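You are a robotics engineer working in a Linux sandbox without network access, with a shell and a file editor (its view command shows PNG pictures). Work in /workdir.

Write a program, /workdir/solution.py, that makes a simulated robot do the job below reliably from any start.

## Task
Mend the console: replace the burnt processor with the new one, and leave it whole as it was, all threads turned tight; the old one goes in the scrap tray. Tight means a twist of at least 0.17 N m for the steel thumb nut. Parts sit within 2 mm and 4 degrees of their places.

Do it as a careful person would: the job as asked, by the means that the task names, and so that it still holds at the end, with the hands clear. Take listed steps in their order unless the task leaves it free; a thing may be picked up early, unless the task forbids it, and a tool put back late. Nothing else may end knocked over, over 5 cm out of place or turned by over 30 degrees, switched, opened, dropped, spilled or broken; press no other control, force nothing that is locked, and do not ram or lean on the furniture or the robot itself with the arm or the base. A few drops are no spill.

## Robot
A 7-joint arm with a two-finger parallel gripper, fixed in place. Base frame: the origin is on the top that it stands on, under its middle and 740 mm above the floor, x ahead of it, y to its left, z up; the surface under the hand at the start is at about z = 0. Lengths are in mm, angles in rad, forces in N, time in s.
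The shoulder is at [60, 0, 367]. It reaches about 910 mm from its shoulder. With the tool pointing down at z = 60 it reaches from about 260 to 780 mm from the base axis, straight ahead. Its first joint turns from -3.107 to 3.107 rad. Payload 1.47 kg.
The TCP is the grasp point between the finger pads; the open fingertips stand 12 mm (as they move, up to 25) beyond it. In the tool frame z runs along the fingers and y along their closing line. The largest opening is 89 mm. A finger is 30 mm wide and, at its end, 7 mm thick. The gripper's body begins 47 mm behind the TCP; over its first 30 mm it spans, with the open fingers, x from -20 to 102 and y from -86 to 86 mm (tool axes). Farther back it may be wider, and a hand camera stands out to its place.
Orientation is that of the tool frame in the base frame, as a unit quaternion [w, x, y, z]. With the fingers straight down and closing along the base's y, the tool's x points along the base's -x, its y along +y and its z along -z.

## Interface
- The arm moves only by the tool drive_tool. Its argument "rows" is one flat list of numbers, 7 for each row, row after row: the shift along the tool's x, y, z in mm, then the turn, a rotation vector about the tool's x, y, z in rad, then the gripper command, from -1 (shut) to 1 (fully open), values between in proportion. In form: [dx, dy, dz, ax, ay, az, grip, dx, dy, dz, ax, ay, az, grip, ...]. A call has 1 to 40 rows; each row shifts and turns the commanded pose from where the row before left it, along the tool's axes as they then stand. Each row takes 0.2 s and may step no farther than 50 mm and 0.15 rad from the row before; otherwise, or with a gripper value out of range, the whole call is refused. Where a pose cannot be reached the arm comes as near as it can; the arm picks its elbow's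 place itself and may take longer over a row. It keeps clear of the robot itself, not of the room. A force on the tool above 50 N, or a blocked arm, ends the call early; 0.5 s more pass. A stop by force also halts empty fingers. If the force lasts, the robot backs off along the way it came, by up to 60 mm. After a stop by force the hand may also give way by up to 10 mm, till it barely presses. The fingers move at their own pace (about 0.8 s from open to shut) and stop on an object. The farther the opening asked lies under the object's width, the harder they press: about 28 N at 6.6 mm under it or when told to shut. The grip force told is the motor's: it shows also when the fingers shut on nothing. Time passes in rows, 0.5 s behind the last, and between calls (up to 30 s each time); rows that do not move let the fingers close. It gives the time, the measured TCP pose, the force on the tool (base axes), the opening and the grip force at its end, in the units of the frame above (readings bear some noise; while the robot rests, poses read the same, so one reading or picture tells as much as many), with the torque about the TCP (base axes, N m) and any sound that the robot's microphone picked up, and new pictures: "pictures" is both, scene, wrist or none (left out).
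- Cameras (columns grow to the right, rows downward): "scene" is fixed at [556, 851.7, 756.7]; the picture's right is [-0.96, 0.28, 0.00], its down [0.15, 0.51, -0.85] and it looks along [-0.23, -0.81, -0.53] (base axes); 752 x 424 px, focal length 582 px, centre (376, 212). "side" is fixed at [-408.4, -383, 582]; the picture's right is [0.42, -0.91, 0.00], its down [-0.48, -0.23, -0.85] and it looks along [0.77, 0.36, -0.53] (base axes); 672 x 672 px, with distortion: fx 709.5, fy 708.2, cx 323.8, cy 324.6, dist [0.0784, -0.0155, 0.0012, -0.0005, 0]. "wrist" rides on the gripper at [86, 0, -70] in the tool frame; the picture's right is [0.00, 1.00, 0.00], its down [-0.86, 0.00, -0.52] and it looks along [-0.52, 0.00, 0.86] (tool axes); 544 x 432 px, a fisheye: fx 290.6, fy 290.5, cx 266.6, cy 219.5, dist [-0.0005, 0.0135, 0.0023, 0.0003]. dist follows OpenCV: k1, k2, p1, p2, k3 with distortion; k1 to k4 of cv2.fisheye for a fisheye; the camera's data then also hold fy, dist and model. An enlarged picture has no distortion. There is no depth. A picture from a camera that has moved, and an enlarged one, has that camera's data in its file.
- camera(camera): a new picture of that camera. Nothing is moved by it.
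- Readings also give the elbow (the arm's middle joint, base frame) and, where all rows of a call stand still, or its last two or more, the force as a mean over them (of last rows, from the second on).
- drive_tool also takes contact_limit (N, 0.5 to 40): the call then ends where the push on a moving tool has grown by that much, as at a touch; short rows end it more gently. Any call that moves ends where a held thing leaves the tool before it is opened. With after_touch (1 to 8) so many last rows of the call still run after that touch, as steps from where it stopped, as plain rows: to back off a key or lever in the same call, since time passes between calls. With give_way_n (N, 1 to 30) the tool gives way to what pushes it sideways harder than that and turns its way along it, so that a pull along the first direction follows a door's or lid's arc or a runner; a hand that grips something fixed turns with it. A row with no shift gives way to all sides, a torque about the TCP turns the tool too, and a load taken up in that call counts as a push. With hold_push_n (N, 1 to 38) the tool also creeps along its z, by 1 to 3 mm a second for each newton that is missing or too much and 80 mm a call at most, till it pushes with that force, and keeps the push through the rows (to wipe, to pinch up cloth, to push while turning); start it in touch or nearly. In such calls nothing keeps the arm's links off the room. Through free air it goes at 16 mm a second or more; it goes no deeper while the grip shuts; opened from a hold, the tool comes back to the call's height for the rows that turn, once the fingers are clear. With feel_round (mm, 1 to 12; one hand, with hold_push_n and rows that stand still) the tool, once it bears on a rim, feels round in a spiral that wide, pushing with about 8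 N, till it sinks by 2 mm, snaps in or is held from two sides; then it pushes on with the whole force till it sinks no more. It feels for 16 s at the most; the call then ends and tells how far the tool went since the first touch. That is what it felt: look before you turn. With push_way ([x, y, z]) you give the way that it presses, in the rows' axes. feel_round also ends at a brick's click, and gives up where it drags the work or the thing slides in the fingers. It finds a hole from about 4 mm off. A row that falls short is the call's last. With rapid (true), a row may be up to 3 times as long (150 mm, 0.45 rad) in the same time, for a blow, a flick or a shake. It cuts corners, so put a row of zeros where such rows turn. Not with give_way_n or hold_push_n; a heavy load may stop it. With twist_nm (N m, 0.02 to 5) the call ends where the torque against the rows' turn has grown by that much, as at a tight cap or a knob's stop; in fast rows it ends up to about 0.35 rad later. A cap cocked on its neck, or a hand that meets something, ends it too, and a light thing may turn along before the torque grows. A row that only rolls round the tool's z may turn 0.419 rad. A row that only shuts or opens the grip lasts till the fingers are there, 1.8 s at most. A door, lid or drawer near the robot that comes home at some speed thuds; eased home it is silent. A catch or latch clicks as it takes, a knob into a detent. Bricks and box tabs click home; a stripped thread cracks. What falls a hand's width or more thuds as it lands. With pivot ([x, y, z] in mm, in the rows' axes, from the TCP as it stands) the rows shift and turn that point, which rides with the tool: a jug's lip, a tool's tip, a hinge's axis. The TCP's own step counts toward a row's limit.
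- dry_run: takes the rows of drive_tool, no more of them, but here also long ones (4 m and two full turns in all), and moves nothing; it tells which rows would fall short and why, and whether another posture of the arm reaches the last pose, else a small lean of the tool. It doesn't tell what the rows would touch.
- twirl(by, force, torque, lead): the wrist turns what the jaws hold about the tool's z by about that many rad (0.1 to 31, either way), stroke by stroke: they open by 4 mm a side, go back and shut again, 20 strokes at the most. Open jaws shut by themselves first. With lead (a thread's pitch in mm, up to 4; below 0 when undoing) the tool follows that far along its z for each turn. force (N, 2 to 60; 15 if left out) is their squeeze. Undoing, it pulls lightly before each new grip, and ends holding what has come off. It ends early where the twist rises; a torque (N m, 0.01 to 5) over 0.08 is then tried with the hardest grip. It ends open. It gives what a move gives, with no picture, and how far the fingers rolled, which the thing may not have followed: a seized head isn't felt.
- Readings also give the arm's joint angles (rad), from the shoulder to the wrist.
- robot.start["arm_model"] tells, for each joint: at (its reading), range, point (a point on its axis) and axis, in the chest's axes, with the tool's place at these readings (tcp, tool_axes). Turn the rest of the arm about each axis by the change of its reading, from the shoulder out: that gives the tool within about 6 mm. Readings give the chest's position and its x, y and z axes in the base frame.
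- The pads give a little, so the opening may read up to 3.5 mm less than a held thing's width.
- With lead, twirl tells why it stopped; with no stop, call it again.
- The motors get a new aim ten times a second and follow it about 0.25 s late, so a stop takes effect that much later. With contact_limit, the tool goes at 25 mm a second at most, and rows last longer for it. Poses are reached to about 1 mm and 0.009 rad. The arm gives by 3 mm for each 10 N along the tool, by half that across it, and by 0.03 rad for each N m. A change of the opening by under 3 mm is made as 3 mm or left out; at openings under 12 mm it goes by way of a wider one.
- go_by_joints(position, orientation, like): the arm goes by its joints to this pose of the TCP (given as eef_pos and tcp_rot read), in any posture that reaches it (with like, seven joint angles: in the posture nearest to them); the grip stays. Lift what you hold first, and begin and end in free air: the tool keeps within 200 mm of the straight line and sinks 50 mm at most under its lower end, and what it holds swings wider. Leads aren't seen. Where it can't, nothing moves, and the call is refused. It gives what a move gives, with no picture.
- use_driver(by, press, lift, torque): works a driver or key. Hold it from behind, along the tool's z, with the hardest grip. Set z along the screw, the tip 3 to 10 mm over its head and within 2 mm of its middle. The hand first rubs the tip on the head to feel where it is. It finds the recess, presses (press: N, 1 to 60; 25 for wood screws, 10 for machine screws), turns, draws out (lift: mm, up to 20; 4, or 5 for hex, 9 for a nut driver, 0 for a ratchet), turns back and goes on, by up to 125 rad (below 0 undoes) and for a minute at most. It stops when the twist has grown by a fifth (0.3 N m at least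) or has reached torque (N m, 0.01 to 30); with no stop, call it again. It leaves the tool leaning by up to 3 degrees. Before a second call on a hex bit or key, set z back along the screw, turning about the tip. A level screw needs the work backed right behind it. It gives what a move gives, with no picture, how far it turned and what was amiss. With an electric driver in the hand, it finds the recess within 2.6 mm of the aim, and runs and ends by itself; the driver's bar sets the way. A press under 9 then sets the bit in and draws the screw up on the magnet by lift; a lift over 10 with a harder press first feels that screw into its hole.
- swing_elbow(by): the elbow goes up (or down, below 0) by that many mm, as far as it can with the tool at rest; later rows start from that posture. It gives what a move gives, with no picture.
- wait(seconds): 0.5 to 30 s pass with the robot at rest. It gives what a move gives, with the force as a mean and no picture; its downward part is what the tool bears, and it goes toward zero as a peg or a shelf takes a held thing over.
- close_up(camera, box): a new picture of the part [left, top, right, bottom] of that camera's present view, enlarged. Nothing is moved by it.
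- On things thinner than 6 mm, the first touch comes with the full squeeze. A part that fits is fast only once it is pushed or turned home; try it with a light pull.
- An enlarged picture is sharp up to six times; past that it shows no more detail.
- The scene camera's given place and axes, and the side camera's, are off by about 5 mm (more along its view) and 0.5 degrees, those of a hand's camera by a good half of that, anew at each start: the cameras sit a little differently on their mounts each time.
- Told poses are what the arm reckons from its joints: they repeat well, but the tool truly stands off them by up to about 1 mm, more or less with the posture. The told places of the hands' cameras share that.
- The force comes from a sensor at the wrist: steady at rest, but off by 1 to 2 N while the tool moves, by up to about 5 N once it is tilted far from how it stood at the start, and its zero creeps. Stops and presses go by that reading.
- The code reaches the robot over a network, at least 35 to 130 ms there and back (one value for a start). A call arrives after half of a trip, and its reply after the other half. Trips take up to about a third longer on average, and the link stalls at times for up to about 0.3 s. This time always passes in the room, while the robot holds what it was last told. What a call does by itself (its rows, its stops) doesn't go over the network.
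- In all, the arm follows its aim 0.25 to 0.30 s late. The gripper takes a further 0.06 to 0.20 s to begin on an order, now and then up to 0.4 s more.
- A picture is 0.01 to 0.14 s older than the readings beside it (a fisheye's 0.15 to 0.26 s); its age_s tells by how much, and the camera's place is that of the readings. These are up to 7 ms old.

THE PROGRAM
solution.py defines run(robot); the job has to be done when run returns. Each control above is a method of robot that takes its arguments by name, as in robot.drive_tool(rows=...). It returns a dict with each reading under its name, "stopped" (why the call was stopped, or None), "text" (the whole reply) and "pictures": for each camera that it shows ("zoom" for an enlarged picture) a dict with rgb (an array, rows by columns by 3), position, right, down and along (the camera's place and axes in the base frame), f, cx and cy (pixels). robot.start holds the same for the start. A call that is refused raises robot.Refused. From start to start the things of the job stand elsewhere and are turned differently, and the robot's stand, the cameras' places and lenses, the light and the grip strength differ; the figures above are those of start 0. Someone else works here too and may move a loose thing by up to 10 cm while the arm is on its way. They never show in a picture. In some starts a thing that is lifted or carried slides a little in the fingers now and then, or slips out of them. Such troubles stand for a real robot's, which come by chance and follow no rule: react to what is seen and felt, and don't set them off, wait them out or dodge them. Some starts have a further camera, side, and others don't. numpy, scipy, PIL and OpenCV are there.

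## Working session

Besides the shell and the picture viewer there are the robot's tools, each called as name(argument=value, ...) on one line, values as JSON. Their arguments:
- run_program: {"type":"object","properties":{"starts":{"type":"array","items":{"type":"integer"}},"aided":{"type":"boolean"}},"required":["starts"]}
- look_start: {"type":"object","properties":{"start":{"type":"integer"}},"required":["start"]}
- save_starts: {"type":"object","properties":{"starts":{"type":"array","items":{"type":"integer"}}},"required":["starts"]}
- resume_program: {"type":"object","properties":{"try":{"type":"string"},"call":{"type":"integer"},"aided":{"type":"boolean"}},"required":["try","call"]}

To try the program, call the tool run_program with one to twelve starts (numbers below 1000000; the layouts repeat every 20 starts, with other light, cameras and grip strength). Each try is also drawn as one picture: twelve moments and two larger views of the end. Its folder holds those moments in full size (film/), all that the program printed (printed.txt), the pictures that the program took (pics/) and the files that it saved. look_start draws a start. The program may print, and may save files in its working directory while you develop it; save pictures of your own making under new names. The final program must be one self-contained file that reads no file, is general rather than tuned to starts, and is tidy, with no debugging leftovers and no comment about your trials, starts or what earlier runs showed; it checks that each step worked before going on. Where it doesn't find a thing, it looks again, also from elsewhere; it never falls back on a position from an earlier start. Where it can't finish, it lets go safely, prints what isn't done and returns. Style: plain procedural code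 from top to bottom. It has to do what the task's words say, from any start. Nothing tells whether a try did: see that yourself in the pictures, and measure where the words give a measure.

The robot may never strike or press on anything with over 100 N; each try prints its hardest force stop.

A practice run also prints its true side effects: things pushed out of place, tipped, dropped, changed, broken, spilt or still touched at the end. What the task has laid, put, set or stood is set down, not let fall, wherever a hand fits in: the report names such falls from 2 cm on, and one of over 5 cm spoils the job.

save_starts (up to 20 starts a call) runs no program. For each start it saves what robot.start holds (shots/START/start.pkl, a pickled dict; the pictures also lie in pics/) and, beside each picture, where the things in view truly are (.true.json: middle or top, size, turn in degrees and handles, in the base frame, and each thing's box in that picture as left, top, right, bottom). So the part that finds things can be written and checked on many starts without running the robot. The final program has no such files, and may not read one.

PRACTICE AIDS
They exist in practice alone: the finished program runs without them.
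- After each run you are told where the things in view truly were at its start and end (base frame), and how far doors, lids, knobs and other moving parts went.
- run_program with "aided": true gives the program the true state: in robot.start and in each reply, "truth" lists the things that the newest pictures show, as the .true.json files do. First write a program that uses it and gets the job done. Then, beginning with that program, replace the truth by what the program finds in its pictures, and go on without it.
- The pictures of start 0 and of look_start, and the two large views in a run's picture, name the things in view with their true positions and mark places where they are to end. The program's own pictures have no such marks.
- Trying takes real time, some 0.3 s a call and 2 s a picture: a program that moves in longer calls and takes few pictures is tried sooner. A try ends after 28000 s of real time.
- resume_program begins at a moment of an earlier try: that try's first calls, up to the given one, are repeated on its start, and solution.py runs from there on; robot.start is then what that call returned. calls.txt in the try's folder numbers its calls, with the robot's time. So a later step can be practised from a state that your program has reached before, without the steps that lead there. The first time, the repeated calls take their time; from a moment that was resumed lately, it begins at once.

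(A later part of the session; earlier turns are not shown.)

```bash
cd /workdir && cat src/g_handle.py src/h_job.py
```

```text
# ---------------------------------------------------------------- taking and putting

def offset_from_seat(name, T):
    """How far a part at T is off its seat: sideways, upward, and in angle."""
    shape = THINGS[name]
    off = np.linalg.inv(place_of("console") @ shape["seat"]) @ T
    turn = wrap(yaw_of(off), 2 * np.pi if shape["keyed"] else shape["period"]) if shape["period"] else 0.0
    return np.linalg.norm(off[:2, 3]), off[2, 3], max(abs(turn), tilt_of(off))


def sight_on_seat(robot, name):
    """Looks for a part on its seat, or a little over it; gives its pose or None."""
    shape = THINGS[name]
    seat = place_of("console") @ shape["seat"]
    view = look_at(robot, shape, seat)
    spread = (0.2, 0.2, 3, 0.005, 0.005, 0.005) if name in NUTS else (1, 1, 2, 0.02, 0.02, 0.02)
    T = best_fit(view, shape, [raised(seat, up) for up in (0, 3, 6)], spread, covers_for(name))
    return T if T is not None and offset_from_seat(name, T)[0] < 3 else None


def locate(robot, name):
    """Goes over a thing and measures where it is now, wherever it has got to."""
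    for attempt in range(6):
        if STATE["held"] is None:
            untwist_arm(robot, 0.9)
        guess = place_of(name)
        heading = heading_of(grasps(name, guess)[0][0]) if "seat" in THINGS[name] else yaw_of(place_of("console"))
        travel(robot, viewpoint(guess[:3, 3], heading, TRAVEL_HEIGHT), TRAVEL_HEIGHT)
        if name in STATE["seated"]:
            if not track_console(robot):
                continue
            T = sight_on_seat(robot, name)
            if T is not None:
                return T
            STATE["seated"].remove(name)
            STATE["places"][name] = guess
        T = sight(robot, name, guess, 25, LYING if tilt_of(guess) < 0.03 else TILTED)
        if T is None and attempt > 0:
            T = find_fallen(robot, name, guess[:3, 3])
        if T is None:
            T = spot_in(robot, look_wide(robot), name, guess[:3, 3])
        found = search(robot, name) if T is None else T
        if THINGS[name]["period"] == np.pi:
            found = found @ pose([0, 0, 0], np.pi * round((yaw_of(guess) - yaw_of(found)) / np.pi))
        STATE["places"][name] = found
        if T is not None and distance(T, guess) < 20:
            return found
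    raise Stuck(f"the {name} could not be located")


def crowded(tool, opening, name):
    """Whether the hand, coming down to this pose, would meet a known thing other than the named one."""
    camera_and_wrist = [[30, 104, -30, 30, -120, -47], [-50, 50, -50, 50, -200, -120], [-120, 50, -65, 65, -295, -200]]
    boxes = np.vstack([hand_boxes(opening), [[-40, 36, -86, 86, -120, -47]], camera_and_wrist])
    points = np.vstack([apply(T, shape["bulk"]) for shape, T in others(name)])
    local = apply(np.linalg.inv(tool), np.vstack([points - [0, 0, down] for down in (0, 15, 30)]))[:, None]
    return ((local > boxes[:, 0::2] - 1) & (local < boxes[:, 1::2] + 1)).all(2).any()


def seat_pose(name, in_hand):
    """The tool's pose when a part, held in this way, is on its seat."""
    shape, console = THINGS[name], place_of("console")
    seat = console @ shape["seat"]
    if name in NUTS:
        tool = hand_pose(seat[:3, 3], yaw_of(console))
        return pose(-tool[:3, :3] @ in_hand[:3, 3]) @ tool
    tool = seat @ np.linalg.inv(in_hand)
    if not shape["keyed"] and abs(roll_of(tool)) > 2.2:
        tool = seat @ pose([0, 0, 0], np.pi) @ np.linalg.inv(in_hand)
    return tool


def suits_seat(name, in_hand):
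    """Whether a part held in this way can go onto its seat with the hand upright and the fingers clear of the studs."""
    askew = wrap(heading_of(seat_pose(name, in_hand)) - yaw_of(place_of("console")), np.pi)
    return -in_hand[2, 2] > np.cos(0.15) and abs(askew) < 0.3 and abs(in_hand[0, 3]) < 20


def grasps(name, T, blocked=()):
    """The ways to take a part at T as pairs of tool pose and width, the best first; blocked ones were tried in vain."""
    shape, options = THINGS[name], []
    if tilt_of(T) < 0.06:
        T = pose([*T[:2, 3], max(T[2, 3], 0)], yaw_of(T) if shape["period"] else yaw_of(place_of("console")))
    on_pedestal = shape["keyed"] and T[2, 3] > 8 and tilt_of(T) < 0.06
    grips, blocked = (shape["grips"][:1], ()) if name in STATE["seated"] else (shape["grips"], blocked)
    for (x, hold, width), turn in product(grips, np.arange(0, 2 * np.pi - 0.01, shape["period"] or np.pi / 6)):
        slope = abs((T @ pose([0, 0, 0], turn))[2, 1])
        for lean in (0, 0.25, 0.4, 0.5, 0.6, 0.7, 0.85):
            over = hold - 3.2 * on_pedestal + 12 * slope + 15 * np.sin(lean) - tip_length(width) * (1 - np.cos(lean))
            tool = T @ hand_pose([x, 0, over], turn, lean)
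            if in_reach(tool):
                break
        in_hand = np.linalg.inv(tool) @ T
        wrist = max(abs(roll_of(tool)), abs(roll_of(seat_pose(name, in_hand))) if suits_seat(name, in_hand) else 2.8)
        cost = wrist + 0.1 * abs(wrap(turn)) + 3 * lean + 10 * slope + 5 * (abs(roll_of(tool)) > 2.7) + 3 * (x != 0)
        tries = sum(distance(tool, old) < 5 and abs(tool[:3, 1] @ old[:3, 1]) > 0.8 for old in blocked)
        cost += 7 * tries + 10 * crowded(tool, width + GAP, name) + 20 * (not in_reach(tool))
        options.append((cost, tool, width))
    return [option[1:] for option in sorted(options, key=lambda option: option[0])]


def reach_for(robot, name, short=0.0):
    """Brings the open fingers down round a part, to their full depth or short of it; gives the part's pose.

    The fingertips move out as they shut, so after a touch they are drawn back by that much.
    """
    blocked = []
    for attempt in range(6):
        gap = GAP if attempt < 3 else GAP / 2
        STATE["opening"] = THINGS[name]["grips"][0][2] + gap
        T = locate(robot, name)
        tool, STATE["grip"] = grasps(name, T, blocked)[0]
        tool, STATE["opening"] = raised(tool, short), STATE["grip"] + gap
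        before = motion(25 * T[:3, 2]) @ tool
        travel(robot, raised(before, TRAVEL_HEIGHT - before[2, 3]), TRAVEL_HEIGHT)
        if drive(robot, [before], 5, contact_limit=5):
            line_up(robot, before)
            STATE["idle_load"] = STATE["load"]
            free = drive(robot, [motion(tool[:3, 3] - STATE["tool"][:3, 3]) @ STATE["aim"]], 4, contact_limit=4)
            if STATE["tool"][2, 3] < tool[2, 3] + np.interp(attempt, (0, 3), (1.5, THINGS[name]["slack"])):
                if not free:
                    growth = tip_length(STATE["grip"]) - tip_length(STATE["opening"])
                    drive(robot, [STATE["aim"] @ motion([0, 0, -growth - 0.5])])
                return T
        blocked.append(tool)
        rise(robot, TRAVEL_HEIGHT)
    raise Stuck(f"the fingers could not get round the {name}")


def holding():
    """Whether the part is still in the fingers; if it is not, it is noted as lying below them."""
    name = STATE["held"]
    if name is not None and abs(STATE["width"] - STATE["grip"]) > 5:
        T = place_of(name)
        STATE["places"][name], STATE["held"] = pose([*T[:2, 3], 0], yaw_of(T)), None
    return STATE["held"] is not None


def measure_held(robot, spread=(0.3, 0.3, 3)):
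    """Measures how the part sits in the fingers, in which it may have slid; tells whether it is there.

    One picture tells depth poorly, so a part counts as shifted sideways only where nothing else fits as well.
    """
    if not holding():
        return False
    name = STATE["held"]
    shape, covers = THINGS[name], covers_for(name)
    view = look_at(robot, shape, place_of(name))
    tool, tilt = STATE["tool"], 0.005 if name in NUTS else 0.03
    slid = [raised(tool @ motion([x, 0, 0]) @ STATE["as_gripped"], up) for x in (0, -4, 4) for up in range(-15, 13, 3)]
    best = 0.5
    for guesses, free in (([tool @ STATE["as_gripped"]], spread), (slid[:10], spread), (slid, (2, 2, 3))):
        fits = [fit_pose(view, shape, guess, (*free, tilt, tilt, 0.02), covers) for guess in guesses]
        T, share = max(fits, key=lambda fit: fit[1])
        if share > best + 0.1:
            STATE["in_hand"], best = np.linalg.inv(tool) @ T, share
        if best > 0.8:
            break
    return holding()


def carry_height():
    """How high the TCP is carried. A processor is held only by its thin edge, so it stays low."""
    name = STATE["held"]
    if name is None or not THINGS[name]["keyed"]:
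        return TRAVEL_HEIGHT
    return LOW_CARRY + STATE["tool"][2, 3] - place_of(name)[2, 3]


def lift(robot, name, T):
    """Raises the gripped part, which was at T, unless something holds it down; tells whether it came along."""
    STATE["seated"].discard(name)
    STATE["places"][name], STATE["held"] = T, name
    STATE["in_hand"] = STATE["as_gripped"] = np.linalg.inv(STATE["tool"]) @ T
    measure_held(robot, (2, 2, 0.2))
    STATE["as_gripped"] = STATE["in_hand"]
    bottom, top, stalls = STATE["tool"][2, 3], carry_height(), 0
    for height in (bottom + 10, top, top, top, top):
        if not holding() or stalls > (0 if name in NUTS else 2):
            break
        before = STATE["tool"][2, 3]
        stalls += not lower(robot, before - height, 6 + 3 * stalls, 5) and STATE["tool"][2, 3] < before + 1.5
        if STATE["load"] - STATE["idle_load"] > 3.5:
            lower(robot, STATE["tool"][2, 3] - bottom, 8, 2)
            break
        if holding() and STATE["tool"][2, 3] > top - 2:
            return True
    let_go(robot)
    STATE["places"][name] = T
    if offset_from_seat(name, T)[0] < 3:
        STATE["seated"].add(name)
    return False


def pick(robot, name):
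    T = reach_for(robot, name)
    set_fingers(robot, 0)
    return lift(robot, name, T)


def let_go(robot):
    if STATE["held"] is not None:
        STATE["places"][STATE["held"]] = place_of(STATE["held"])
    STATE["held"] = None
    set_fingers(robot, STATE["grip"] + 10)
    lower(robot, STATE["tool"][2, 3] - TRAVEL_HEIGHT, 6, 5)


def low_way(tool):
    """Poses that take the held processor past the side of the studs to above a tool pose, or None."""
    console, name = place_of("console"), STATE["held"]
    studs = apply(console, [(STUD_X, 0, 0), (-STUD_X, 0, 0)])[:, :2]
    corners = apply(console, [(x, y, 0) for x in (-116, 0, 116) for y in (-60, 60)])[:, :2]
    detours = [via for count in range(4) for via in permutations(corners, count)]
    routes = [np.array([STATE["aim"][:2, 3], *via, tool[:2, 3]]) for via in detours]
    for route in sorted(routes, key=lambda route: np.linalg.norm(np.diff(route, axis=0), axis=1).sum()):
        legs = [np.linspace(a, b, int(np.linalg.norm(b - a) / 18) + 3)[1:] for a, b in zip(route, route[1:])]
        points = np.vstack([route[0], *legs])
        radius = polar(points.T)[0]
        if np.linalg.norm(points[:, None] - studs, axis=2).min() < 52 or radius.min() < min(220, radius[0], radius[-1]):
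            continue
        way = poses_along(points, tool, carry_height())
        if all(in_reach(T) and not crowded(T, STATE["grip"] + 2, name) for T in way[1:]):
            return way
    return None


def carry_over(robot, tool):
    """Carries the held part to above a tool pose; tells whether it got there with the part."""
    way = low_way(tool) if carry_height() < TRAVEL_HEIGHT else None
    if way is None:
        return travel(robot, raised(tool, TRAVEL_HEIGHT - tool[2, 3]), TRAVEL_HEIGHT) & holding()
    return drive(robot, way) & holding()


def set_down(robot, T):
    """Lowers the held part to T until it bears, and lets it go if that is at the right height; tells whether it did."""
    name = STATE["held"]
    if carry_over(robot, T @ np.linalg.inv(STATE["in_hand"])) and measure_held(robot):
        above = raised(T @ np.linalg.inv(STATE["in_hand"]), 12)
        touched = not (drive(robot, [above], 5, contact_limit=4) and lower(robot, 18, 3, 2))
        if touched and measure_held(robot) and abs(place_of(name)[2, 3] - T[2, 3]) < 6:
            let_go(robot)
            return True
    holding()
    rise(robot, carry_height())
    return False


def shrunk(cells, half):
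    """The cells round which a rectangle of these half sizes fits among the given cells."""
    room = np.ones([2 * int(size / MAP_STEP) + 1 for size in half[::-1]], np.uint8)
    return cv2.erode(cells.astype(np.uint8), room, borderValue=0) > 0


def bare_spots(name, margin, across=False):
    """The points of the bench's map with room for a part and the hand, along the console or across; nearest first."""
    free, order = STATE["bench"].copy(), -1 if across else 1
    for other, T in others(STATE["held"]):
        free &= ~cells_near(apply(T, other["bulk"]), 6)
    free = shrunk(free, np.add(THINGS[name]["half"], margin)[::order])
    free &= shrunk(STATE["low"], np.add((50, 85), margin)[::order])
    spots = grid_points(np.eye(4), (MAP_HALF, MAP_HALF), MAP_STEP, 0)[::2, ::2][free[::2, ::2]]
    radius = polar(apply(STATE["map_frame"], spots).T)[0]
    spots = spots[(radius > 250 + 300 * lean_of(STATE["aim"])) & (radius < 670)]
    return spots[np.argsort(np.linalg.norm(apply(STATE["map_frame"], spots) - STATE["aim"][:3, 3], axis=1))]


def leaves_room(name, spot, large_spots):
    """Whether the large parts that are still to come off find places with this part at the spot."""
    waiting, half = len(STATE["seated"] & {"fan", "heat sink"}), np.array(THINGS["fan"]["half"])
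    rest = large_spots[(np.abs(large_spots - spot)[:, :2] > half + THINGS[name]["half"] + 10).any(1), :2]
    return waiting == 0 or len(rest) > 0 and (waiting == 1 or (np.ptp(rest, axis=0) > 2 * half + 10).any())


def free_place(name):
    """The nearest place on the bench for the held part, a roomy one if there is one; or None."""
    turns = np.arange(0, 2 * np.pi - 0.01, THINGS[name]["period"] or np.pi / 12)
    for thrifty, margin, across in product((True, False), (14, 7, 0), (False, True)):
        large_spots = bare_spots("fan", margin)
        for spot in bare_spots(name, margin, across):
            if thrifty and not leaves_room(name, spot, large_spots):
                continue
            frame = STATE["map_frame"] @ pose(spot, across * np.pi / 2)
            places = [frame @ pose([0, 0, 0], turn) for turn in turns]
            tools = [T @ np.linalg.inv(STATE["in_hand"]) for T in places]
            for T, tool in sorted(zip(places, tools), key=lambda pair: abs(wrap(heading_of(pair[1]) - yaw_of(frame)))):
                if name == "new processor" and abs(roll_of(hand_pose(T[:3, 3], yaw_of(T)))) > 2.2:
                    continue
                if abs(roll_of(tool)) < 2.4 and not crowded(tool, STATE["grip"] + 2 * GAP, name):
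                    return T
    return None


def park(robot, name):
    """Sets the held part down on a bare place of the bench, unless it slips out on the way."""
    for _ in range(8):
        T = free_place(name)
        if T is None:
            break
        if set_down(robot, T) or not holding():
            return
        STATE["bench"] &= ~cells_near(T[None, :3, 3], 20)
    raise Stuck(f"there was no free place for the {name}")


def tipping_place(name):
    """A place on the bench, turned to the hand's heading, where the hand has room to lean far over; or None."""
    low = shrunk(STATE["low"], (MAP_STEP, MAP_STEP))
    for spot, turn in product(apply(STATE["map_frame"], bare_spots(name, 7)[::7]), (0, 0.5, -0.5, 1, -1, 1.5, -1.5)):
        T = pose(spot, polar(spot)[1] + turn)
        swept = apply(T, [(x, side * y, 0) for x, y in ((-300, 65), (-50, 86), (115, 30)) for side in (1, -1)])
        tools = [T @ hand_pose([0, 0, 28], 0, lean) for lean in TIPPING_LEANS]
        if polar(apply(T, [-250, 0, 0]))[0] > 230 and low[cells_near(swept, 0)].all():
            if all(in_reach(tool) and not crowded(tool, NUT_WIDTH + GAP, name) for tool in tools):
                return T
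    return None


def tip_nut(robot, place):
    """Turns over the nut that lies upside down at the place: onto its rim, and on onto its hub.

    For each quarter turn the hand leans far over, grips with a corner of its pads and swings to the other side.
    In between, the open fingers stay round the nut, which would roll away.
    """
    def hand(lean, height):
        return place @ hand_pose([0, 0, height], 0, lean) @ motion([13, 0, -21.5])

    taking, leaving = TIPPING_LEANS
    travel(robot, hand(taking, 120), TRAVEL_HEIGHT)
    if drive(robot, [hand(taking, 35)], 5, contact_limit=5):
        line_up(robot, hand(taking, 35))
        for height, leans in ((4.3, [taking]), (NUT_WIDTH / 2, np.linspace(leaving, taking, 8))):
            drive(robot, [hand(lean, height + 3) for lean in leans], 4, contact_limit=6)
            lower(robot, 3, 3, 1)
            set_fingers(robot, 0)
            gripped = abs(STATE["width"] - NUT_WIDTH) < 4
            if gripped and drive(robot, [raised(STATE["aim"], 20), hand(leaving, 32)], 10):
                lower(robot, 26, 3, 2)
            set_fingers(robot, NUT_WIDTH + 7)
            if not gripped:
                break
    rise(robot, TRAVEL_HEIGHT)


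def turn_over(robot, name):
    """Sets down a nut that is held upside down where there is room, and turns it the right way up."""
    T = tipping_place(name)
    if T is None:
        raise Stuck(f"there was no room to turn the {name} over")
    STATE["bench"] &= ~cells_near(T[None, :3, 3], 20)
    if set_down(robot, T @ pose([0, 0, 0], yaw_of(place_of(name)) - heading_of(STATE["tool"]))):
        lying = locate(robot, name)
        if distance(lying, T) < 10:
            tip_nut(robot, pose([*lying[:2, 3], 0], yaw_of(T)))
    elif holding():
        park(robot, name)


def put_in_tray(robot, name):
    """Sets the held part down in the middle of the tray, unless it slips out on the way."""
    for attempt in range(4):
        tray = place_of("tray")
        turns = [pose([*tray[:2, 3], 4], yaw_of(tray) + k * np.pi / 2) for k in range(4)]
        tools = [T @ np.linalg.inv(STATE["in_hand"]) for T in turns]
        costs = [abs(roll_of(tool) + 0.5) + 10 * crowded(tool, 54, name) for tool in tools]
        if not holding() or set_down(robot, turns[np.argsort(costs)[attempt // 2]]) or not holding():
            return
        locate(robot, "tray")
    raise Stuck(f"the {name} could not be set down in the tray")


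def sink_onto_seat(robot, name):
    """Lowers the held part from just over its studs or socket, more firmly where it rubs; tells whether it is down."""
    for limit in (4, 7, 10):
        touched = not lower(robot, max(offset_from_seat(name, place_of(name))[1], 0) + 3, limit, 2)
        if not measure_held(robot):
            return False
        aside, over, _ = offset_from_seat(name, place_of(name))
        if aside > 4 or touched and over < (6.5 if name in NUTS else 1.0):
            return aside <= 4
    return False


def put_on_seat(robot, name):
    """Fits the held part onto its studs or into its socket and lets it go there, or else parks it again."""
    shape = THINGS[name]
    for nudge in [(0, 0, 0), (0, 0, 0), *ring(0, 0, 0.9, 0, count=5)[:, :3]]:
        if carry_over(robot, seat_pose(name, STATE["in_hand"])) and track_console(robot) and measure_held(robot):
            if not suits_seat(name, STATE["in_hand"]):
                break
            near = drive(robot, [raised(seat_pose(name, STATE["in_hand"]), shape["entry"] + 6)], 5, contact_limit=4)
            if near and track_console(robot) and measure_held(robot):
                line_up(robot, pose(nudge) @ raised(seat_pose(name, STATE["in_hand"]), shape["entry"] + 3))
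                if holding() and sink_onto_seat(robot, name):
                    if shape["keyed"]:
                        lower(robot, 6, 12, 1)
                    let_go(robot)
                    return
        if not holding():
            let_go(robot)
            return
        if STATE["tool"][2, 3] < carry_height() - 2:
            lower(robot, STATE["tool"][2, 3] - carry_height(), 6, 5)
    park(robot, name)
# ---------------------------------------------------------------- the steps of the job

def stroke(robot, angle, step, torque):
    """Grips the nut between the open fingers, turns it up to a torque and lets go; gives why it stopped, if it did.

    The stroke keeps to the middle of the wrist's range, where the hand stays over the stud.
    """
    roll(robot, -angle / 2 - STATE["joints"][6])
    set_fingers(robot, 0)
    gripped = abs(STATE["width"] - NUT_WIDTH) < 4
    stopped = roll(robot, angle, step, twist_nm=torque) if gripped else "no nut in the fingers"
    set_fingers(robot, NUT_WIDTH + 9)
    return stopped


def turn_nut(robot, by):
    """Turns the nut between the open fingers by so many mm up its thread; gives why it stopped short, if it did."""
    count = int(abs(by) / PITCH * 2 * np.pi / STROKE) + 1
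    for _ in range(count):
        stopped = stroke(robot, -by / count / PITCH * 2 * np.pi, 0.41, BEARING_TORQUE if by < 0 else UNDOING_TORQUE)
        if stopped:
            return stopped
        drive(robot, [raised(STATE["aim"], by / count)])
    return ""


def twist_tight(robot):
    """Turns the nut between the open fingers on until its twist is high enough; tells whether it got so far.

    If the fingers keep slipping, the last strokes settle for less, though still for more than the job asks.
    """
    for torque in [TIGHTENING_TORQUE] * 6 + list(np.linspace(TIGHTENING_TORQUE, LEAST_TORQUE, 4)[1:]):
        stopped = stroke(robot, STROKE, 0.071, float(torque))
        if stopped:
            return "torque" in stopped
    return False


def unscrew(robot, name):
    """Turns a nut up to the end of its thread, or a turn on if it seems to be there; tells whether it ran freely."""
    over = offset_from_seat(name, reach_for(robot, name, 2))[1]
    return name not in STATE["seated"] or not turn_nut(robot, THREAD if over < 1.5 else max(THREAD - over, 0) + PITCH)


def on_bench(T):
    return abs(T[2, 3]) < 3 and tilt_of(T) < 0.1


def take_off(robot, name):
    """Takes a part off the console and leaves it on the bench."""
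    for _ in range(6):
        if name in NUTS and name in STATE["seated"] and not unscrew(robot, name):
            continue
        if pick(robot, name):
            park(robot, name)
        if name not in STATE["seated"] and on_bench(locate(robot, name)):
            return
    raise Stuck(f"the {name} could not be taken off")


def in_tray(T):
    off = np.linalg.inv(levelled(place_of("tray"))) @ T
    return np.abs(off[:2, 3]).max() < 24 and T[2, 3] < 9


def scrap(robot, name):
    """Brings a part into the scrap tray, unless it lies there."""
    for _ in range(6):
        locate(robot, "tray")
        if name not in STATE["seated"] and in_tray(locate(robot, name)):
            return
        if pick(robot, name):
            put_in_tray(robot, name)
    raise Stuck(f"the {name} did not get into the tray")


def sits_right(robot, name):
    """Looks whether a part is on its seat; a nut may still be high on its thread."""
    STATE["seated"].add(name)
    T = locate(robot, name)
    aside, over, turn = offset_from_seat(name, T)
    if aside < 1.8 and over < (8 if name in NUTS else 1.2 if THINGS[name]["keyed"] else 1.8) and turn < 0.06:
        STATE["seated"].add(name)
        return True
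    STATE["seated"].discard(name)
    STATE["places"][name] = T
    return False


def put_on(robot, name):
    """Brings a part from where it lies onto its seat."""
    for _ in range(8):
        if pick(robot, name):
            if name in NUTS and THINGS[name]["upturned"]:
                turn_over(robot, name)
            elif suits_seat(name, STATE["in_hand"]):
                put_on_seat(robot, name)
            else:
                park(robot, name)
        if offset_from_seat(name, place_of(name))[0] < 5 and sits_right(robot, name):
            return
    raise Stuck(f"the {name} could not be fitted")


def reach_for_nut(robot, name):
    """Brings the open fingers round a nut on its stud; gives its height over the seat."""
    for _ in range(3):
        over = offset_from_seat(name, reach_for(robot, name, 2))[1]
        if name in STATE["seated"]:
            return over
        put_on(robot, name)
    raise Stuck(f"the {name} did not stay on its stud")


def is_down(robot, name):
    """Looks whether a nut is down on the fan."""
    aside, over, _ = offset_from_seat(name, locate(robot, name))
    return aside < 2 and over < 2


def back_off(robot, name):
    """Undoes a nut by one turn. A nut that bears alone tips the fan, and this lets it lie level again."""
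    for _ in range(3):
        reach_for_nut(robot, name)
        if not turn_nut(robot, PITCH):
            return
    raise Stuck(f"the {name} could not be backed off")


def run_down(robot, name):
    """Turns a nut down until it bears on the fan. One that binds higher up is backed off and tried again."""
    for _ in range(6):
        if "torque" in turn_nut(robot, -reach_for_nut(robot, name) - 2):
            if is_down(robot, name):
                return
            back_off(robot, name)
    raise Stuck(f"the {name} did not run down its thread")


def tighten(robot, name):
    """Turns a nut that is down on the fan on until it is tight."""
    for _ in range(4):
        reach_for_nut(robot, name)
        if twist_tight(robot) and is_down(robot, name):
            return
        run_down(robot, name)
    raise Stuck(f"the {name} did not get tight")


def get_ready(robot):
    """Finds the console and everything else that the job needs."""
    STATE["places"]["console"] = find_console(robot)
    STATE["seated"] = {"fan", "heat sink", "burnt processor", *NUTS}
    STATE["places"].update({name: place_of(name) for name in STATE["seated"]})
    calibrate(robot)
    survey(robot)


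def withdraw(robot):
    """Sets down what is still held and takes the hand clear."""
    try:
        if holding():
            rise(robot, carry_height())
            park(robot, STATE["held"])
    except (Stuck, robot.Refused):
        lower(robot, STATE["tool"][2, 3] - 20, 3)
        let_go(robot)
    rise(robot, 250)


def run(robot):
    STATE["bias"] = np.zeros(3)
    note(robot.start)
    lens = make_view(robot.start["pictures"]["wrist"], True)
    STATE.update(aim=STATE["tool"], opening=FULL_OPENING, lens=lens, mount=np.linalg.inv(STATE["tool"]) @ lens["told"],
                 mount_error=np.eye(4), places={"stand": np.eye(4)}, seated=set(), held=None)
    steps = [(take_off, "first nut"), (take_off, "second nut"), (take_off, "fan"), (take_off, "heat sink"),
             (scrap, "burnt processor"), (put_on, "new processor"), (put_on, "heat sink"), (put_on, "fan"),
             (put_on, "first nut"), (run_down, "first nut"), (back_off, "first nut"), (put_on, "second nut"),
             (run_down, "second nut"), (tighten, "second nut"), (tighten, "first nut"), (tighten, "second nut"),
             (scrap, "burnt processor")]
    try:
        get_ready(robot)
        while steps:
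            step, name = steps[0]
            step(robot, name)
            steps.pop(0)
        print("The console is mended, and the burnt processor is in the scrap tray.")
    except Exception as trouble:
        left = ", ".join(f"{step.__name__.replace('_', ' ')} the {name}" for step, name in steps)
        print(f"Stopped: {trouble}. Not done: {left}.")
    withdraw(robot)
```

```bash
cd /workdir && cat tip_test.py x_tip.py dbg.py && cat src/d_shapes.py && ls runs | tail -30
```

```text
exec(open('/workdir/dev.py').read())
ims=[]; seen={}
for f in sorted(glob.glob('/workdir/runs/02[0347]*/end.pkl'))[::-1]:
    s=int(f.split('start')[1].split('/')[0])
    if seen.get(s%20,0)>=int(sys.argv[1]): continue
    S=pickle.load(open(f,'rb'))
    if len(S['seated'])<5: continue
    seen[s%20]=seen.get(s%20,0)+1
    STATE.update(S); F=STATE['map_frame']
    STATE['places']['stand']=np.eye(4)
    STATE['low']=np.any([STATE['low'],cells_near(THINGS['stand']['edges'][:, :3], 45)],0)
    name='second nut'; STATE['seated'].discard(name); STATE['held']=name
    STATE['in_hand']=motion([0,0,26],[np.pi,0,0]); STATE['aim']=STATE['tool']=F@hand_pose([0,120,130],0)
    im=np.dstack([STATE['bench']*100+STATE['low']*100]*3).astype(np.uint8)
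    t=time.time(); T=tipping_place(name)
    print(s%20,s, None if T is None else (np.round(T[:2,3]), round(polar(T[:3,3])[0]), round(wrap(yaw_of(T)-polar(T[:3,3])[1]),1)), f"{time.time()-t:.1f}s",flush=True)
    if T is not None: im[cells_near(apply(T,[(-300,0,0),(115,0,0)]),3)]=(255,0,0); im[cells_near(T[None,:3,3],12)]=(255,255,0)
    im[cells_near(SHOULDER[None],20)]=(0,0,255)
    cv2.putText(im:=im[::-1].copy(),str(s%20),(5,20),0,.6,(0,255,0)); ims.append(im)
show(ims[:20],5)

_tn = tip_nut
def tip_nut(robot, middle):
    _log(f"> tip {_f(middle)}")
    _tn(robot, middle)
    robot.wait(seconds=1.0); robot.camera(camera="wrist")
    _log(f"TIPPED j{np.round(STATE['joints'],1).tolist()} {_tr('first nut')}")
_sf = set_fingers
def set_fingers(robot, opening):
    _sf(robot, opening)
    if abs(lean_of(STATE["tool"])) > 0.3: _log(f"  fingers {opening} w{STATE['width']} {_f(STATE['tool'])} F{_D['F']} j{np.round(STATE['joints'],1).tolist()}"); robot.camera(camera="scene"); _log("      " + _tr("first nut"))
_wrap("turn_over", True); _wrap("tipping_place")
def _run(robot):
    STATE["bias"] = np.zeros(3)
    note(robot.start)
    lens = make_view(robot.start["pictures"]["wrist"], True)
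    STATE.update(aim=STATE["tool"], opening=FULL_OPENING, lens=lens, mount=np.linalg.inv(STATE["tool"]) @ lens["told"],
                 mount_error=np.eye(4), places={"stand": np.eye(4)}, seated=set(), held=None)
    name = "first nut"
    get_ready(robot); take_off(robot, name)
    for k in range(6):
        bench = STATE["bench"].copy()
        if pick(robot, name):
            if THINGS[name]["upturned"]:
                _log("REAL"); turn_over(robot, name)
            else:
                _log("SETUP"); T = tipping_place(name)
                set_down(robot, T @ pose([0, 0, 0], yaw_of(place_of(name)) - heading_of(STATE["tool"])))
                lying = locate(robot, name)
                _D["setup"] = 1; tip_nut(robot, pose([*lying[:2, 3], 0], yaw_of(T))); _D["setup"] = 0
        if k % 2 == 0: STATE["bench"] = bench


# ======== development logging (not part of the final program)
import time as _time, traceback as _tb
_LOG = open("log.txt", "w"); _D = dict(depth=0, t=0.0, n=0, truth={})
def _f(x):
    if isinstance(x, np.ndarray) and x.shape == (4, 4):
        if x[2, 2] < -0.3: return f"H({x[0,3]:.1f},{x[1,3]:.1f},{x[2,3]:.1f} h{np.degrees(heading_of(x)):.1f} l{np.degrees(lean_of(x)):.1f})"
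        return f"P({x[0,3]:.1f},{x[1,3]:.1f},{x[2,3]:.1f} y{np.degrees(yaw_of(x)):.1f} t{np.degrees(tilt_of(x)):.1f})"
    if isinstance(x, np.ndarray): return str(np.round(x, 1).tolist()) if x.size < 8 else "arr"
    if isinstance(x, (float, np.floating)): return f"{x:.2f}"
    if isinstance(x, dict): return ""
    if isinstance(x, (list, tuple)): return "[" + " ".join(_f(y) for y in x[:6]) + "]" if len(x) < 7 else f"[{len(x)}]"
    if isinstance(x, (str, int, bool, np.bool_)) or x is None: return str(x)[:40]
    return ""
def _log(s): _LOG.write(f"{_D['n']:4d} {_D['t']:6.1f} " + "." * _D["depth"] + s + "\n"); _LOG.flush()
def _wrap(name, head=False, extra=None):
    fn = globals()[name]
    def w(*a, **k):
        sig = " ".join(s for s in map(_f, a[:3]) if s)
        if head: _log(f"> {name} {sig}")
        _D["depth"] += 1
        try: r = fn(*a, **k)
        finally: _D["depth"] -= 1
        _log(f"< {name} {sig} = {_f(r)} {extra(r, *a) if extra else ''}")
        return r
    w.__name__ = name
    globals()[name] = w
_TN = {"fan": "cooling fan", "first nut": "steel thumb nut", "second nut": "steel thumb nut", "console": "open console", "tray": "scrap tray"}
def _tr(name): return " ".join(f"T{t.get('centre', t.get('top'))}y{t['yaw']}t{t.get('tilt')}" for t in _D["truth"].get(_TN.get(name, name), []))
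for _n in ("find_console", "survey", "take_off", "scrap", "put_on", "tighten", "run_down", "back_off", "pick", "unscrew", "turn_nut", "park", "put_in_tray", "put_on_seat", "search", "withdraw"): _wrap(_n, True)
_wrap("calibrate", True, lambda r, *a: f"{np.round(STATE['mount_error'][:3,3],2)} {np.round(Rotation.from_matrix(STATE['mount_error'][:3,:3]).as_rotvec()*1000,1)} {_f(place_of('console'))} {_tr('fan')} bias {np.round(STATE['bias'],2)}")
for _n in ("locate", "sight_on_seat"): _wrap(_n, False, lambda r, robot, name: f"q{_D.get('q')} " + _tr(name))
_wrap("sight", False, lambda r, robot, name, *a: f"q{_D.get('q')}")
for _n in ("spot_in", "free_place", "sits_right", "lift", "set_down", "low_way", "twist_tight"): _wrap(_n)
_wrap("reach_for", False, lambda r, *a: f"{_f(STATE['tool'])} j3 {STATE['joints'][2]:.1f}")
_wrap("find_fallen", False, lambda r, v, name, *a: f"q{_D.get('q')} " + _tr(name))
_wrap("measure_held", False, lambda r, *a: f"{np.round(STATE['in_hand'][:3,3],2)} {np.round(Rotation.from_matrix(STATE['in_hand'][:3,:3]@np.diag([1,-1,-1])).as_rotvec()*1000)} w{STATE['width']} q{_D.get('q')}")
_wrap("line_up", False, lambda r, robot, T: f"err {np.round(STATE['tool'][:3,3]-T[:3,3],2)} {np.round(Rotation.from_matrix(STATE['tool'][:3,:3]@T[:3,:3].T).as_rotvec()*1000)}")
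_wrap("lower", False, lambda r, *a: f"{_f(STATE['tool'])} F{_D['F']} " + (_f(offset_from_seat(STATE['held'], place_of(STATE['held']))) if STATE['held'] else ""))
_sv = survey
def survey(robot):
    import pickle
    _sv(robot); pickle.dump({k: v for k, v in STATE.items() if k != "lens"}, open("state.pkl", "wb"))
_ag, _lw = agreement, look_at
def agreement(*a):
    q = _ag(*a); _D["q"] = (_D.get("q") or []) + [round(float(q), 2)]
    if len(_D["q"]) > 4: _D["q"] = _D["q"][:1] + [max(_D["q"][1:-2])] + _D["q"][-2:]
    return q
def look_at(*a, **k): _D["q"] = []; return _lw(*a, **k)
class _Robot:
    def __init__(s, r): s.r = r; s.start = r.start; s.Refused = r.Refused
    def __getattr__(s, name):
        def call(**k):
            _D["n"] += 1
            try: r = getattr(s.r, name)(**k)
            except s.Refused as e: _log(f"REFUSED {name} {e}"); raise
            _D["t"] = r.get("time", _D["t"]); _D["F"] = r.get("ft_force", _D.get("F"))
            if r.get("truth"):
                for t in r["truth"]: _D["truth"][t["name"]] = [u for u in r["truth"] if u["name"] == t["name"]]
            skip = ("time", "eef_pos", "tcp_rot", "ft_", "mean force", "grip_w", "grasp_f", "joint", "elbow", "chest", "stops so far", "taken", "picture")
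            ex = [l.replace("the force on the tool changed by as much as was asked; the commanded pose now lies on the row's line as far as the tool got", "touch")[:230] for l in r["text"].split("\n") if l and not l.startswith(skip)]
            if name in ("twirl", "go_by_joints", "swing_elbow", "dry_run") or (name == "drive_tool" and (ex or "hold_push_n" in k)):
                _log(f"! {name} {({a: b for a, b in k.items() if a in ('by', 'feel_round', 'hold_push_n', 'contact_limit')})} {r.get('eef_pos')} w{r.get('grip_width')} F{r.get('ft_force')} j{np.round(r.get('joint angles', [0]*7), 1)[[2,6]]} " + " | ".join(ex))
            return r
        return call
_run = run
def run(robot):
    try: _run(_Robot(robot))
    except Exception: _log(_tb.format_exc()); print(_tb.format_exc()[-600:])
    import pickle; pickle.dump({k: v for k, v in STATE.items() if k != "lens"}, open("end.pkl", "wb"))
    if "bench" in STATE: cv2.imwrite("bench.png", STATE["bench"].astype(np.uint8)[::-1] * 255)
    print("t", _D["t"], "calls", _D["n"])
# ---------------------------------------------------------------- the shapes of things
# A shape's origin is under its middle. Its boxes (x, y and z ranges) hide what is behind them, and its bulk (points)
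# is what the hand has to keep clear of.

def tip_length(opening):
    """How far the fingertips stand beyond the TCP; they swing on links of 55 mm."""
    return np.sqrt(55 ** 2 - (opening / 2 - 8.9) ** 2) - 30.0


def hand_boxes(opening):
    """Boxes round the fingers and the gripper's body, in the tool frame."""
    y, z = opening / 2, tip_length(opening)
    right = np.array([[-16, 16, y - 0.5, y + 9, z - 7, z], [-16, 16, y - 0.5, y + 13, z - 40, z - 7],
                      [-17, 17, y - 0.5, y + 24, z - 60, z - 38], [-18, 18, y - 3, 90, -60, z - 54]])
    left = right[:, [0, 1, 3, 2, 4, 5]] * [1, 1, -1, -1, 1, 1]
    return np.vstack([right, left, [[-40, 36, -70, 70, -120, -56]]])


def make_shape(edges, boxes, colours, period, keyed=False):
    """colours are pairs of a colour and spots that have it; period is the least turn that leaves its outline alike."""
    edges = np.vstack(edges)
    return dict(edges=edges, bulk=edges[:, :3], boxes=np.array(boxes, float), period=period, keyed=keyed, levels=(0,),
                radius=np.hypot(edges[:, 0], edges[:, 1]).max(),
                colours=[(colour, np.array(spots, float)) for colour, spots in colours])


def console_shape():
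    """The origin is midway between the studs, x runs along them, and the socket's key is at +x, +y."""
    edges = [outline(rectangle(0, -14, 111.8, 74.85), 24.3, -1, gap=6),
             outline(rectangle(0, -14, 109.9, 72.95), 16.4, 1, gap=6),
             outline(rectangle(54.9, -67.25, 44.8, 14.85), 29, 1, gap=3),
             outline(rectangle(-55, -73.9, 36, 1.1), 28.3, 1, gap=5),
             outline([(31.05, 31.05), (14.9, 31.05), (31.05, 14.9)], 16.4, 1, gap=1.5)]
    boxes = [[-115, 115, 61, 64, 0, 24], [-115, 115, -92, -89, 0, 24], [112, 115, -92, 64, 0, 24],
             [-115, -112, -92, 64, 0, 24], [10, 100, -82, -52, 16, 29], [-96, -14, -79, -69, 16, 28]]
    for side in (1, -1):
        edges += [silhouette(rectangle(side * 87.9, y, 10.35, 3), 16.4, 18.9, -1) for y in range(-20, 37, 14)]
        edges += [ring(side * 102.9, y, 2.45, 17.35, 1, -1, 10) for y in (52, -79.9)]
        edges += [outline(ring(side * STUD_X, 0, 6, 0, count=12, first=0)[::2, :2], 28.6, 1, gap=1.5),
                  ring(side * STUD_X, 0, 1.3, STUD_TOP, count=8)]
        boxes.append([side * STUD_X - 2.6, side * STUD_X + 2.6, -2.6, 2.6, 16, STUD_TOP - 1])
    board = [(x, y, 16.4) for x in (-95, -70, -45, 45, 70, 95) for y in (-44, -28, 48)]
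    bulk = np.vstack([*edges, outline(rectangle(0, -14, 115, 78), 24, gap=5)])[:, :3]
    return dict(make_shape(edges, boxes, [("green", board)], 2 * np.pi), bulk=bulk)


def fan_shape():
    half = [(40, -9), (66, -9), (66, 9), (40, 9), (25, 25), (-25, 25)]
    corners = half + [(-x, -y) for x, y in half]
    edges = [outline(corners, 15, wall=-1, gap=2), ring(0, 0, 22.75, 15, -1, count=32)]
    edges += [line(corners[i], corners[i + 1], 11.9, wall=1, gap=2) for i in (0, 1, 2, 6, 7, 8)]
    edges += [ring(x, 0, 3, 15, count=12) for x in (STUD_X, -STUD_X)]
    edges += [ring(0, 0, r + 0.8 * side, 14.9, side, count=12) for r in (6.95, 12.45, 17.9) for side in (1, -1)]
    boxes = [[-66, 66, -9, 9, 12, 14.5], [-25, 25, -25, 25, 0, 14.5], [-33, 33, -17, 17, 12, 14.5]]
    quarter = ((30, 5), (28, 13), (21, 20), (38, 4), (46, 4))
    blue = [(i * x, k * y, 15) for x, y in quarter for i in (1, -1) for k in (1, -1)]
    return make_shape(edges, boxes, [("blue", blue)], np.pi)


def sink_shape():
    edges, boxes = [], [[-26, 26, -26, 26, 0, 25.2]]
    for side in (1, -1):
        ear = side * np.array([(26, -8), (64, -8), (64, 8), (26, 8)])
        edges += [ring(side * STUD_X, 0, 6.45, 37, count=24), ring(side * STUD_X, 0, 3.45, 37, -1)]
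        edges += [line(ear[i], ear[i + 1], 3.6) for i in range(3)]
        edges += [line((x + 0.7 * side, -26 * side), (x + 0.7 * side, 26 * side), 25.55, 1, gap=10)
                  for x in np.linspace(-25.5, 25.5, 13)]
        boxes += [[side * STUD_X - 6, side * STUD_X + 6, -6, 6, 0, 36.5], [*sorted(ear[:2, 0]), -7.5, 7.5, 0, 3]]
    return make_shape(edges, boxes, [], np.pi)


def nut_shape(upturned):
    """The knurled rim is over the hub, or under it where the nut lies upside down."""
    low, high = (0, 8.6) if upturned else (4.25, 13)
    edges = [ring(0, 0, 12.17, high, count=48), ring(0, 0, 12.17, low, wall=1, count=48),
             ring(0, 0, 2.72, 13, -1, count=20), *[ring(0, 0, 6.4, 13, wall=1, count=24)] * upturned]
    boxes = [[-8.5, 8.5, -8.5, 8.5, 0, high], [-11.5, 11.5, -3.5, 3.5, low, high], [-3.5, 3.5, -11.5, 11.5, low, high]]
    return dict(make_shape(edges, boxes, [("grey", ring(0, 0, 7.5, 13)[:, :3])], 0), upturned=upturned)


def processor_shape(body_colour):
    """The cut corner with its gold mark is at +x, +y."""
    corners = [(21.95, -21.95), (21.95, 16), (16, 21.95), (-21.95, 21.95), (-21.95, -21.95)]
    edges = [silhouette(corners, 3.9, 7.8, gap=2),
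             outline(rectangle(0, 0, 12.8, 12.8), 9, gap=2),
             outline([(20.5, 8.9), (20.5, 17.3), (17.3, 20.5), (8.9, 20.5)], 8.1, gap=1.2)]
    body = ring(0, 0, 18.5, 8, count=4, first=0)[:, :3]
    return make_shape(edges, [[-21, 21, -21, 21, 4, 7.5]], [(body_colour, body)], np.pi / 2, keyed=True)


def tray_shape():
    edges = [silhouette(rectangle(0, 0, 45.2, 45.2), 0, 21.5, gap=4),
             outline(rectangle(0, 0, 42.2, 42.2), 21.5, -1, gap=4)]
    red = outline(rectangle(0, 0, 36, 36), 15, gap=15)[:, :3]
    return make_shape(edges, [[-45, 45, -45, 45, 0, 3]], [("red", red)], np.pi / 2)


def stand_shape():
    """The raised plate that the arm stands on, in the base frame."""
    return make_shape([outline(rectangle(6, 47, 142, 175), 100, gap=8)], [[-136, 148, -128, 222, 70, 100]], [], 0)


def whole_shape(console, fan):
    """The console with the fan on it, as it shows from afar."""
    lift = np.array([0, 0, 55, 0, 0, 0, 0])
    edges = [console["edges"][np.abs(console["edges"][:, :2]).max(1) > 60], fan["edges"][:150] + lift]
    colours = console["colours"] + [(colour, spots + lift[:3]) for colour, spots in fan["colours"]]
    covers = [[-26, 26, -26, 26, 16, 69], *[[x - 10, x + 10, -10, 10, 74, STUD_TOP] for x in (STUD_X, -STUD_X)]]
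    return make_shape(edges, [*console["boxes"], *covers], colours, 2 * np.pi)


# seat: the place in the console
# grips: the TCP's x and height in a grasp, and the width there, the usual one first; slack: how much higher one holds
# entry: how far over the seat the part first meets its studs or socket; half: the room that it needs on the bench
# levels: the heights at which it may rest (bench, tray floor, foam pad)
UPRIGHT_NUT, UPTURNED_NUT = nut_shape(False), nut_shape(True)
NUT = dict(UPRIGHT_NUT, grips=[(0, 26.2, NUT_WIDTH)], slack=5.5, entry=13.0, half=(22, 32))
PROCESSOR = dict(seat=pose([0, 0, 20]), grips=[(0, 24.2, 44)], slack=4.5, entry=4.0, half=(36, 42))
THINGS = {"console": console_shape(),
          "tray": tray_shape(),
          "stand": stand_shape(),
          "first nut": dict(NUT, seat=pose([STUD_X, 0, 70])),
          "second nut": dict(NUT, seat=pose([-STUD_X, 0, 70])),
          "fan": dict(fan_shape(), seat=pose([0, 0, 55]), grips=[(0, 24.8, 50), (57, 27.5, 18), (-57, 27.5, 18)],
                      slack=7.0, entry=16.0, half=(70, 46)),
          "heat sink": dict(sink_shape(), seat=pose([0, 0, 29]), grips=[(0, 24, 52), (56, 31, 13), (-56, 31, 13)],
                            slack=12.0, entry=54.0, half=(70, 46)),
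          "burnt processor": dict(processor_shape("brown"), levels=(0, 4), **PROCESSOR),
          "new processor": dict(processor_shape("purple"), levels=(0, 10), **PROCESSOR)}
NUTS = ("first nut", "second nut")
WHOLE_CONSOLE = whole_shape(THINGS["console"], THINGS["fan"])

024_start159
024_start160
024_start161
024_start162
025_start160
026_start160
027_start140
027_start148
027_start151
027_start157
027_start158
027_start160
027_start163
027_start165
027_start166
027_start169
027_start172
027_start176
028_start140
028_start141
028_start142
028_start146
029_start140
029_start141
029_start142
029_start143
029_start146
029_start147
029_start155
029_start157
```

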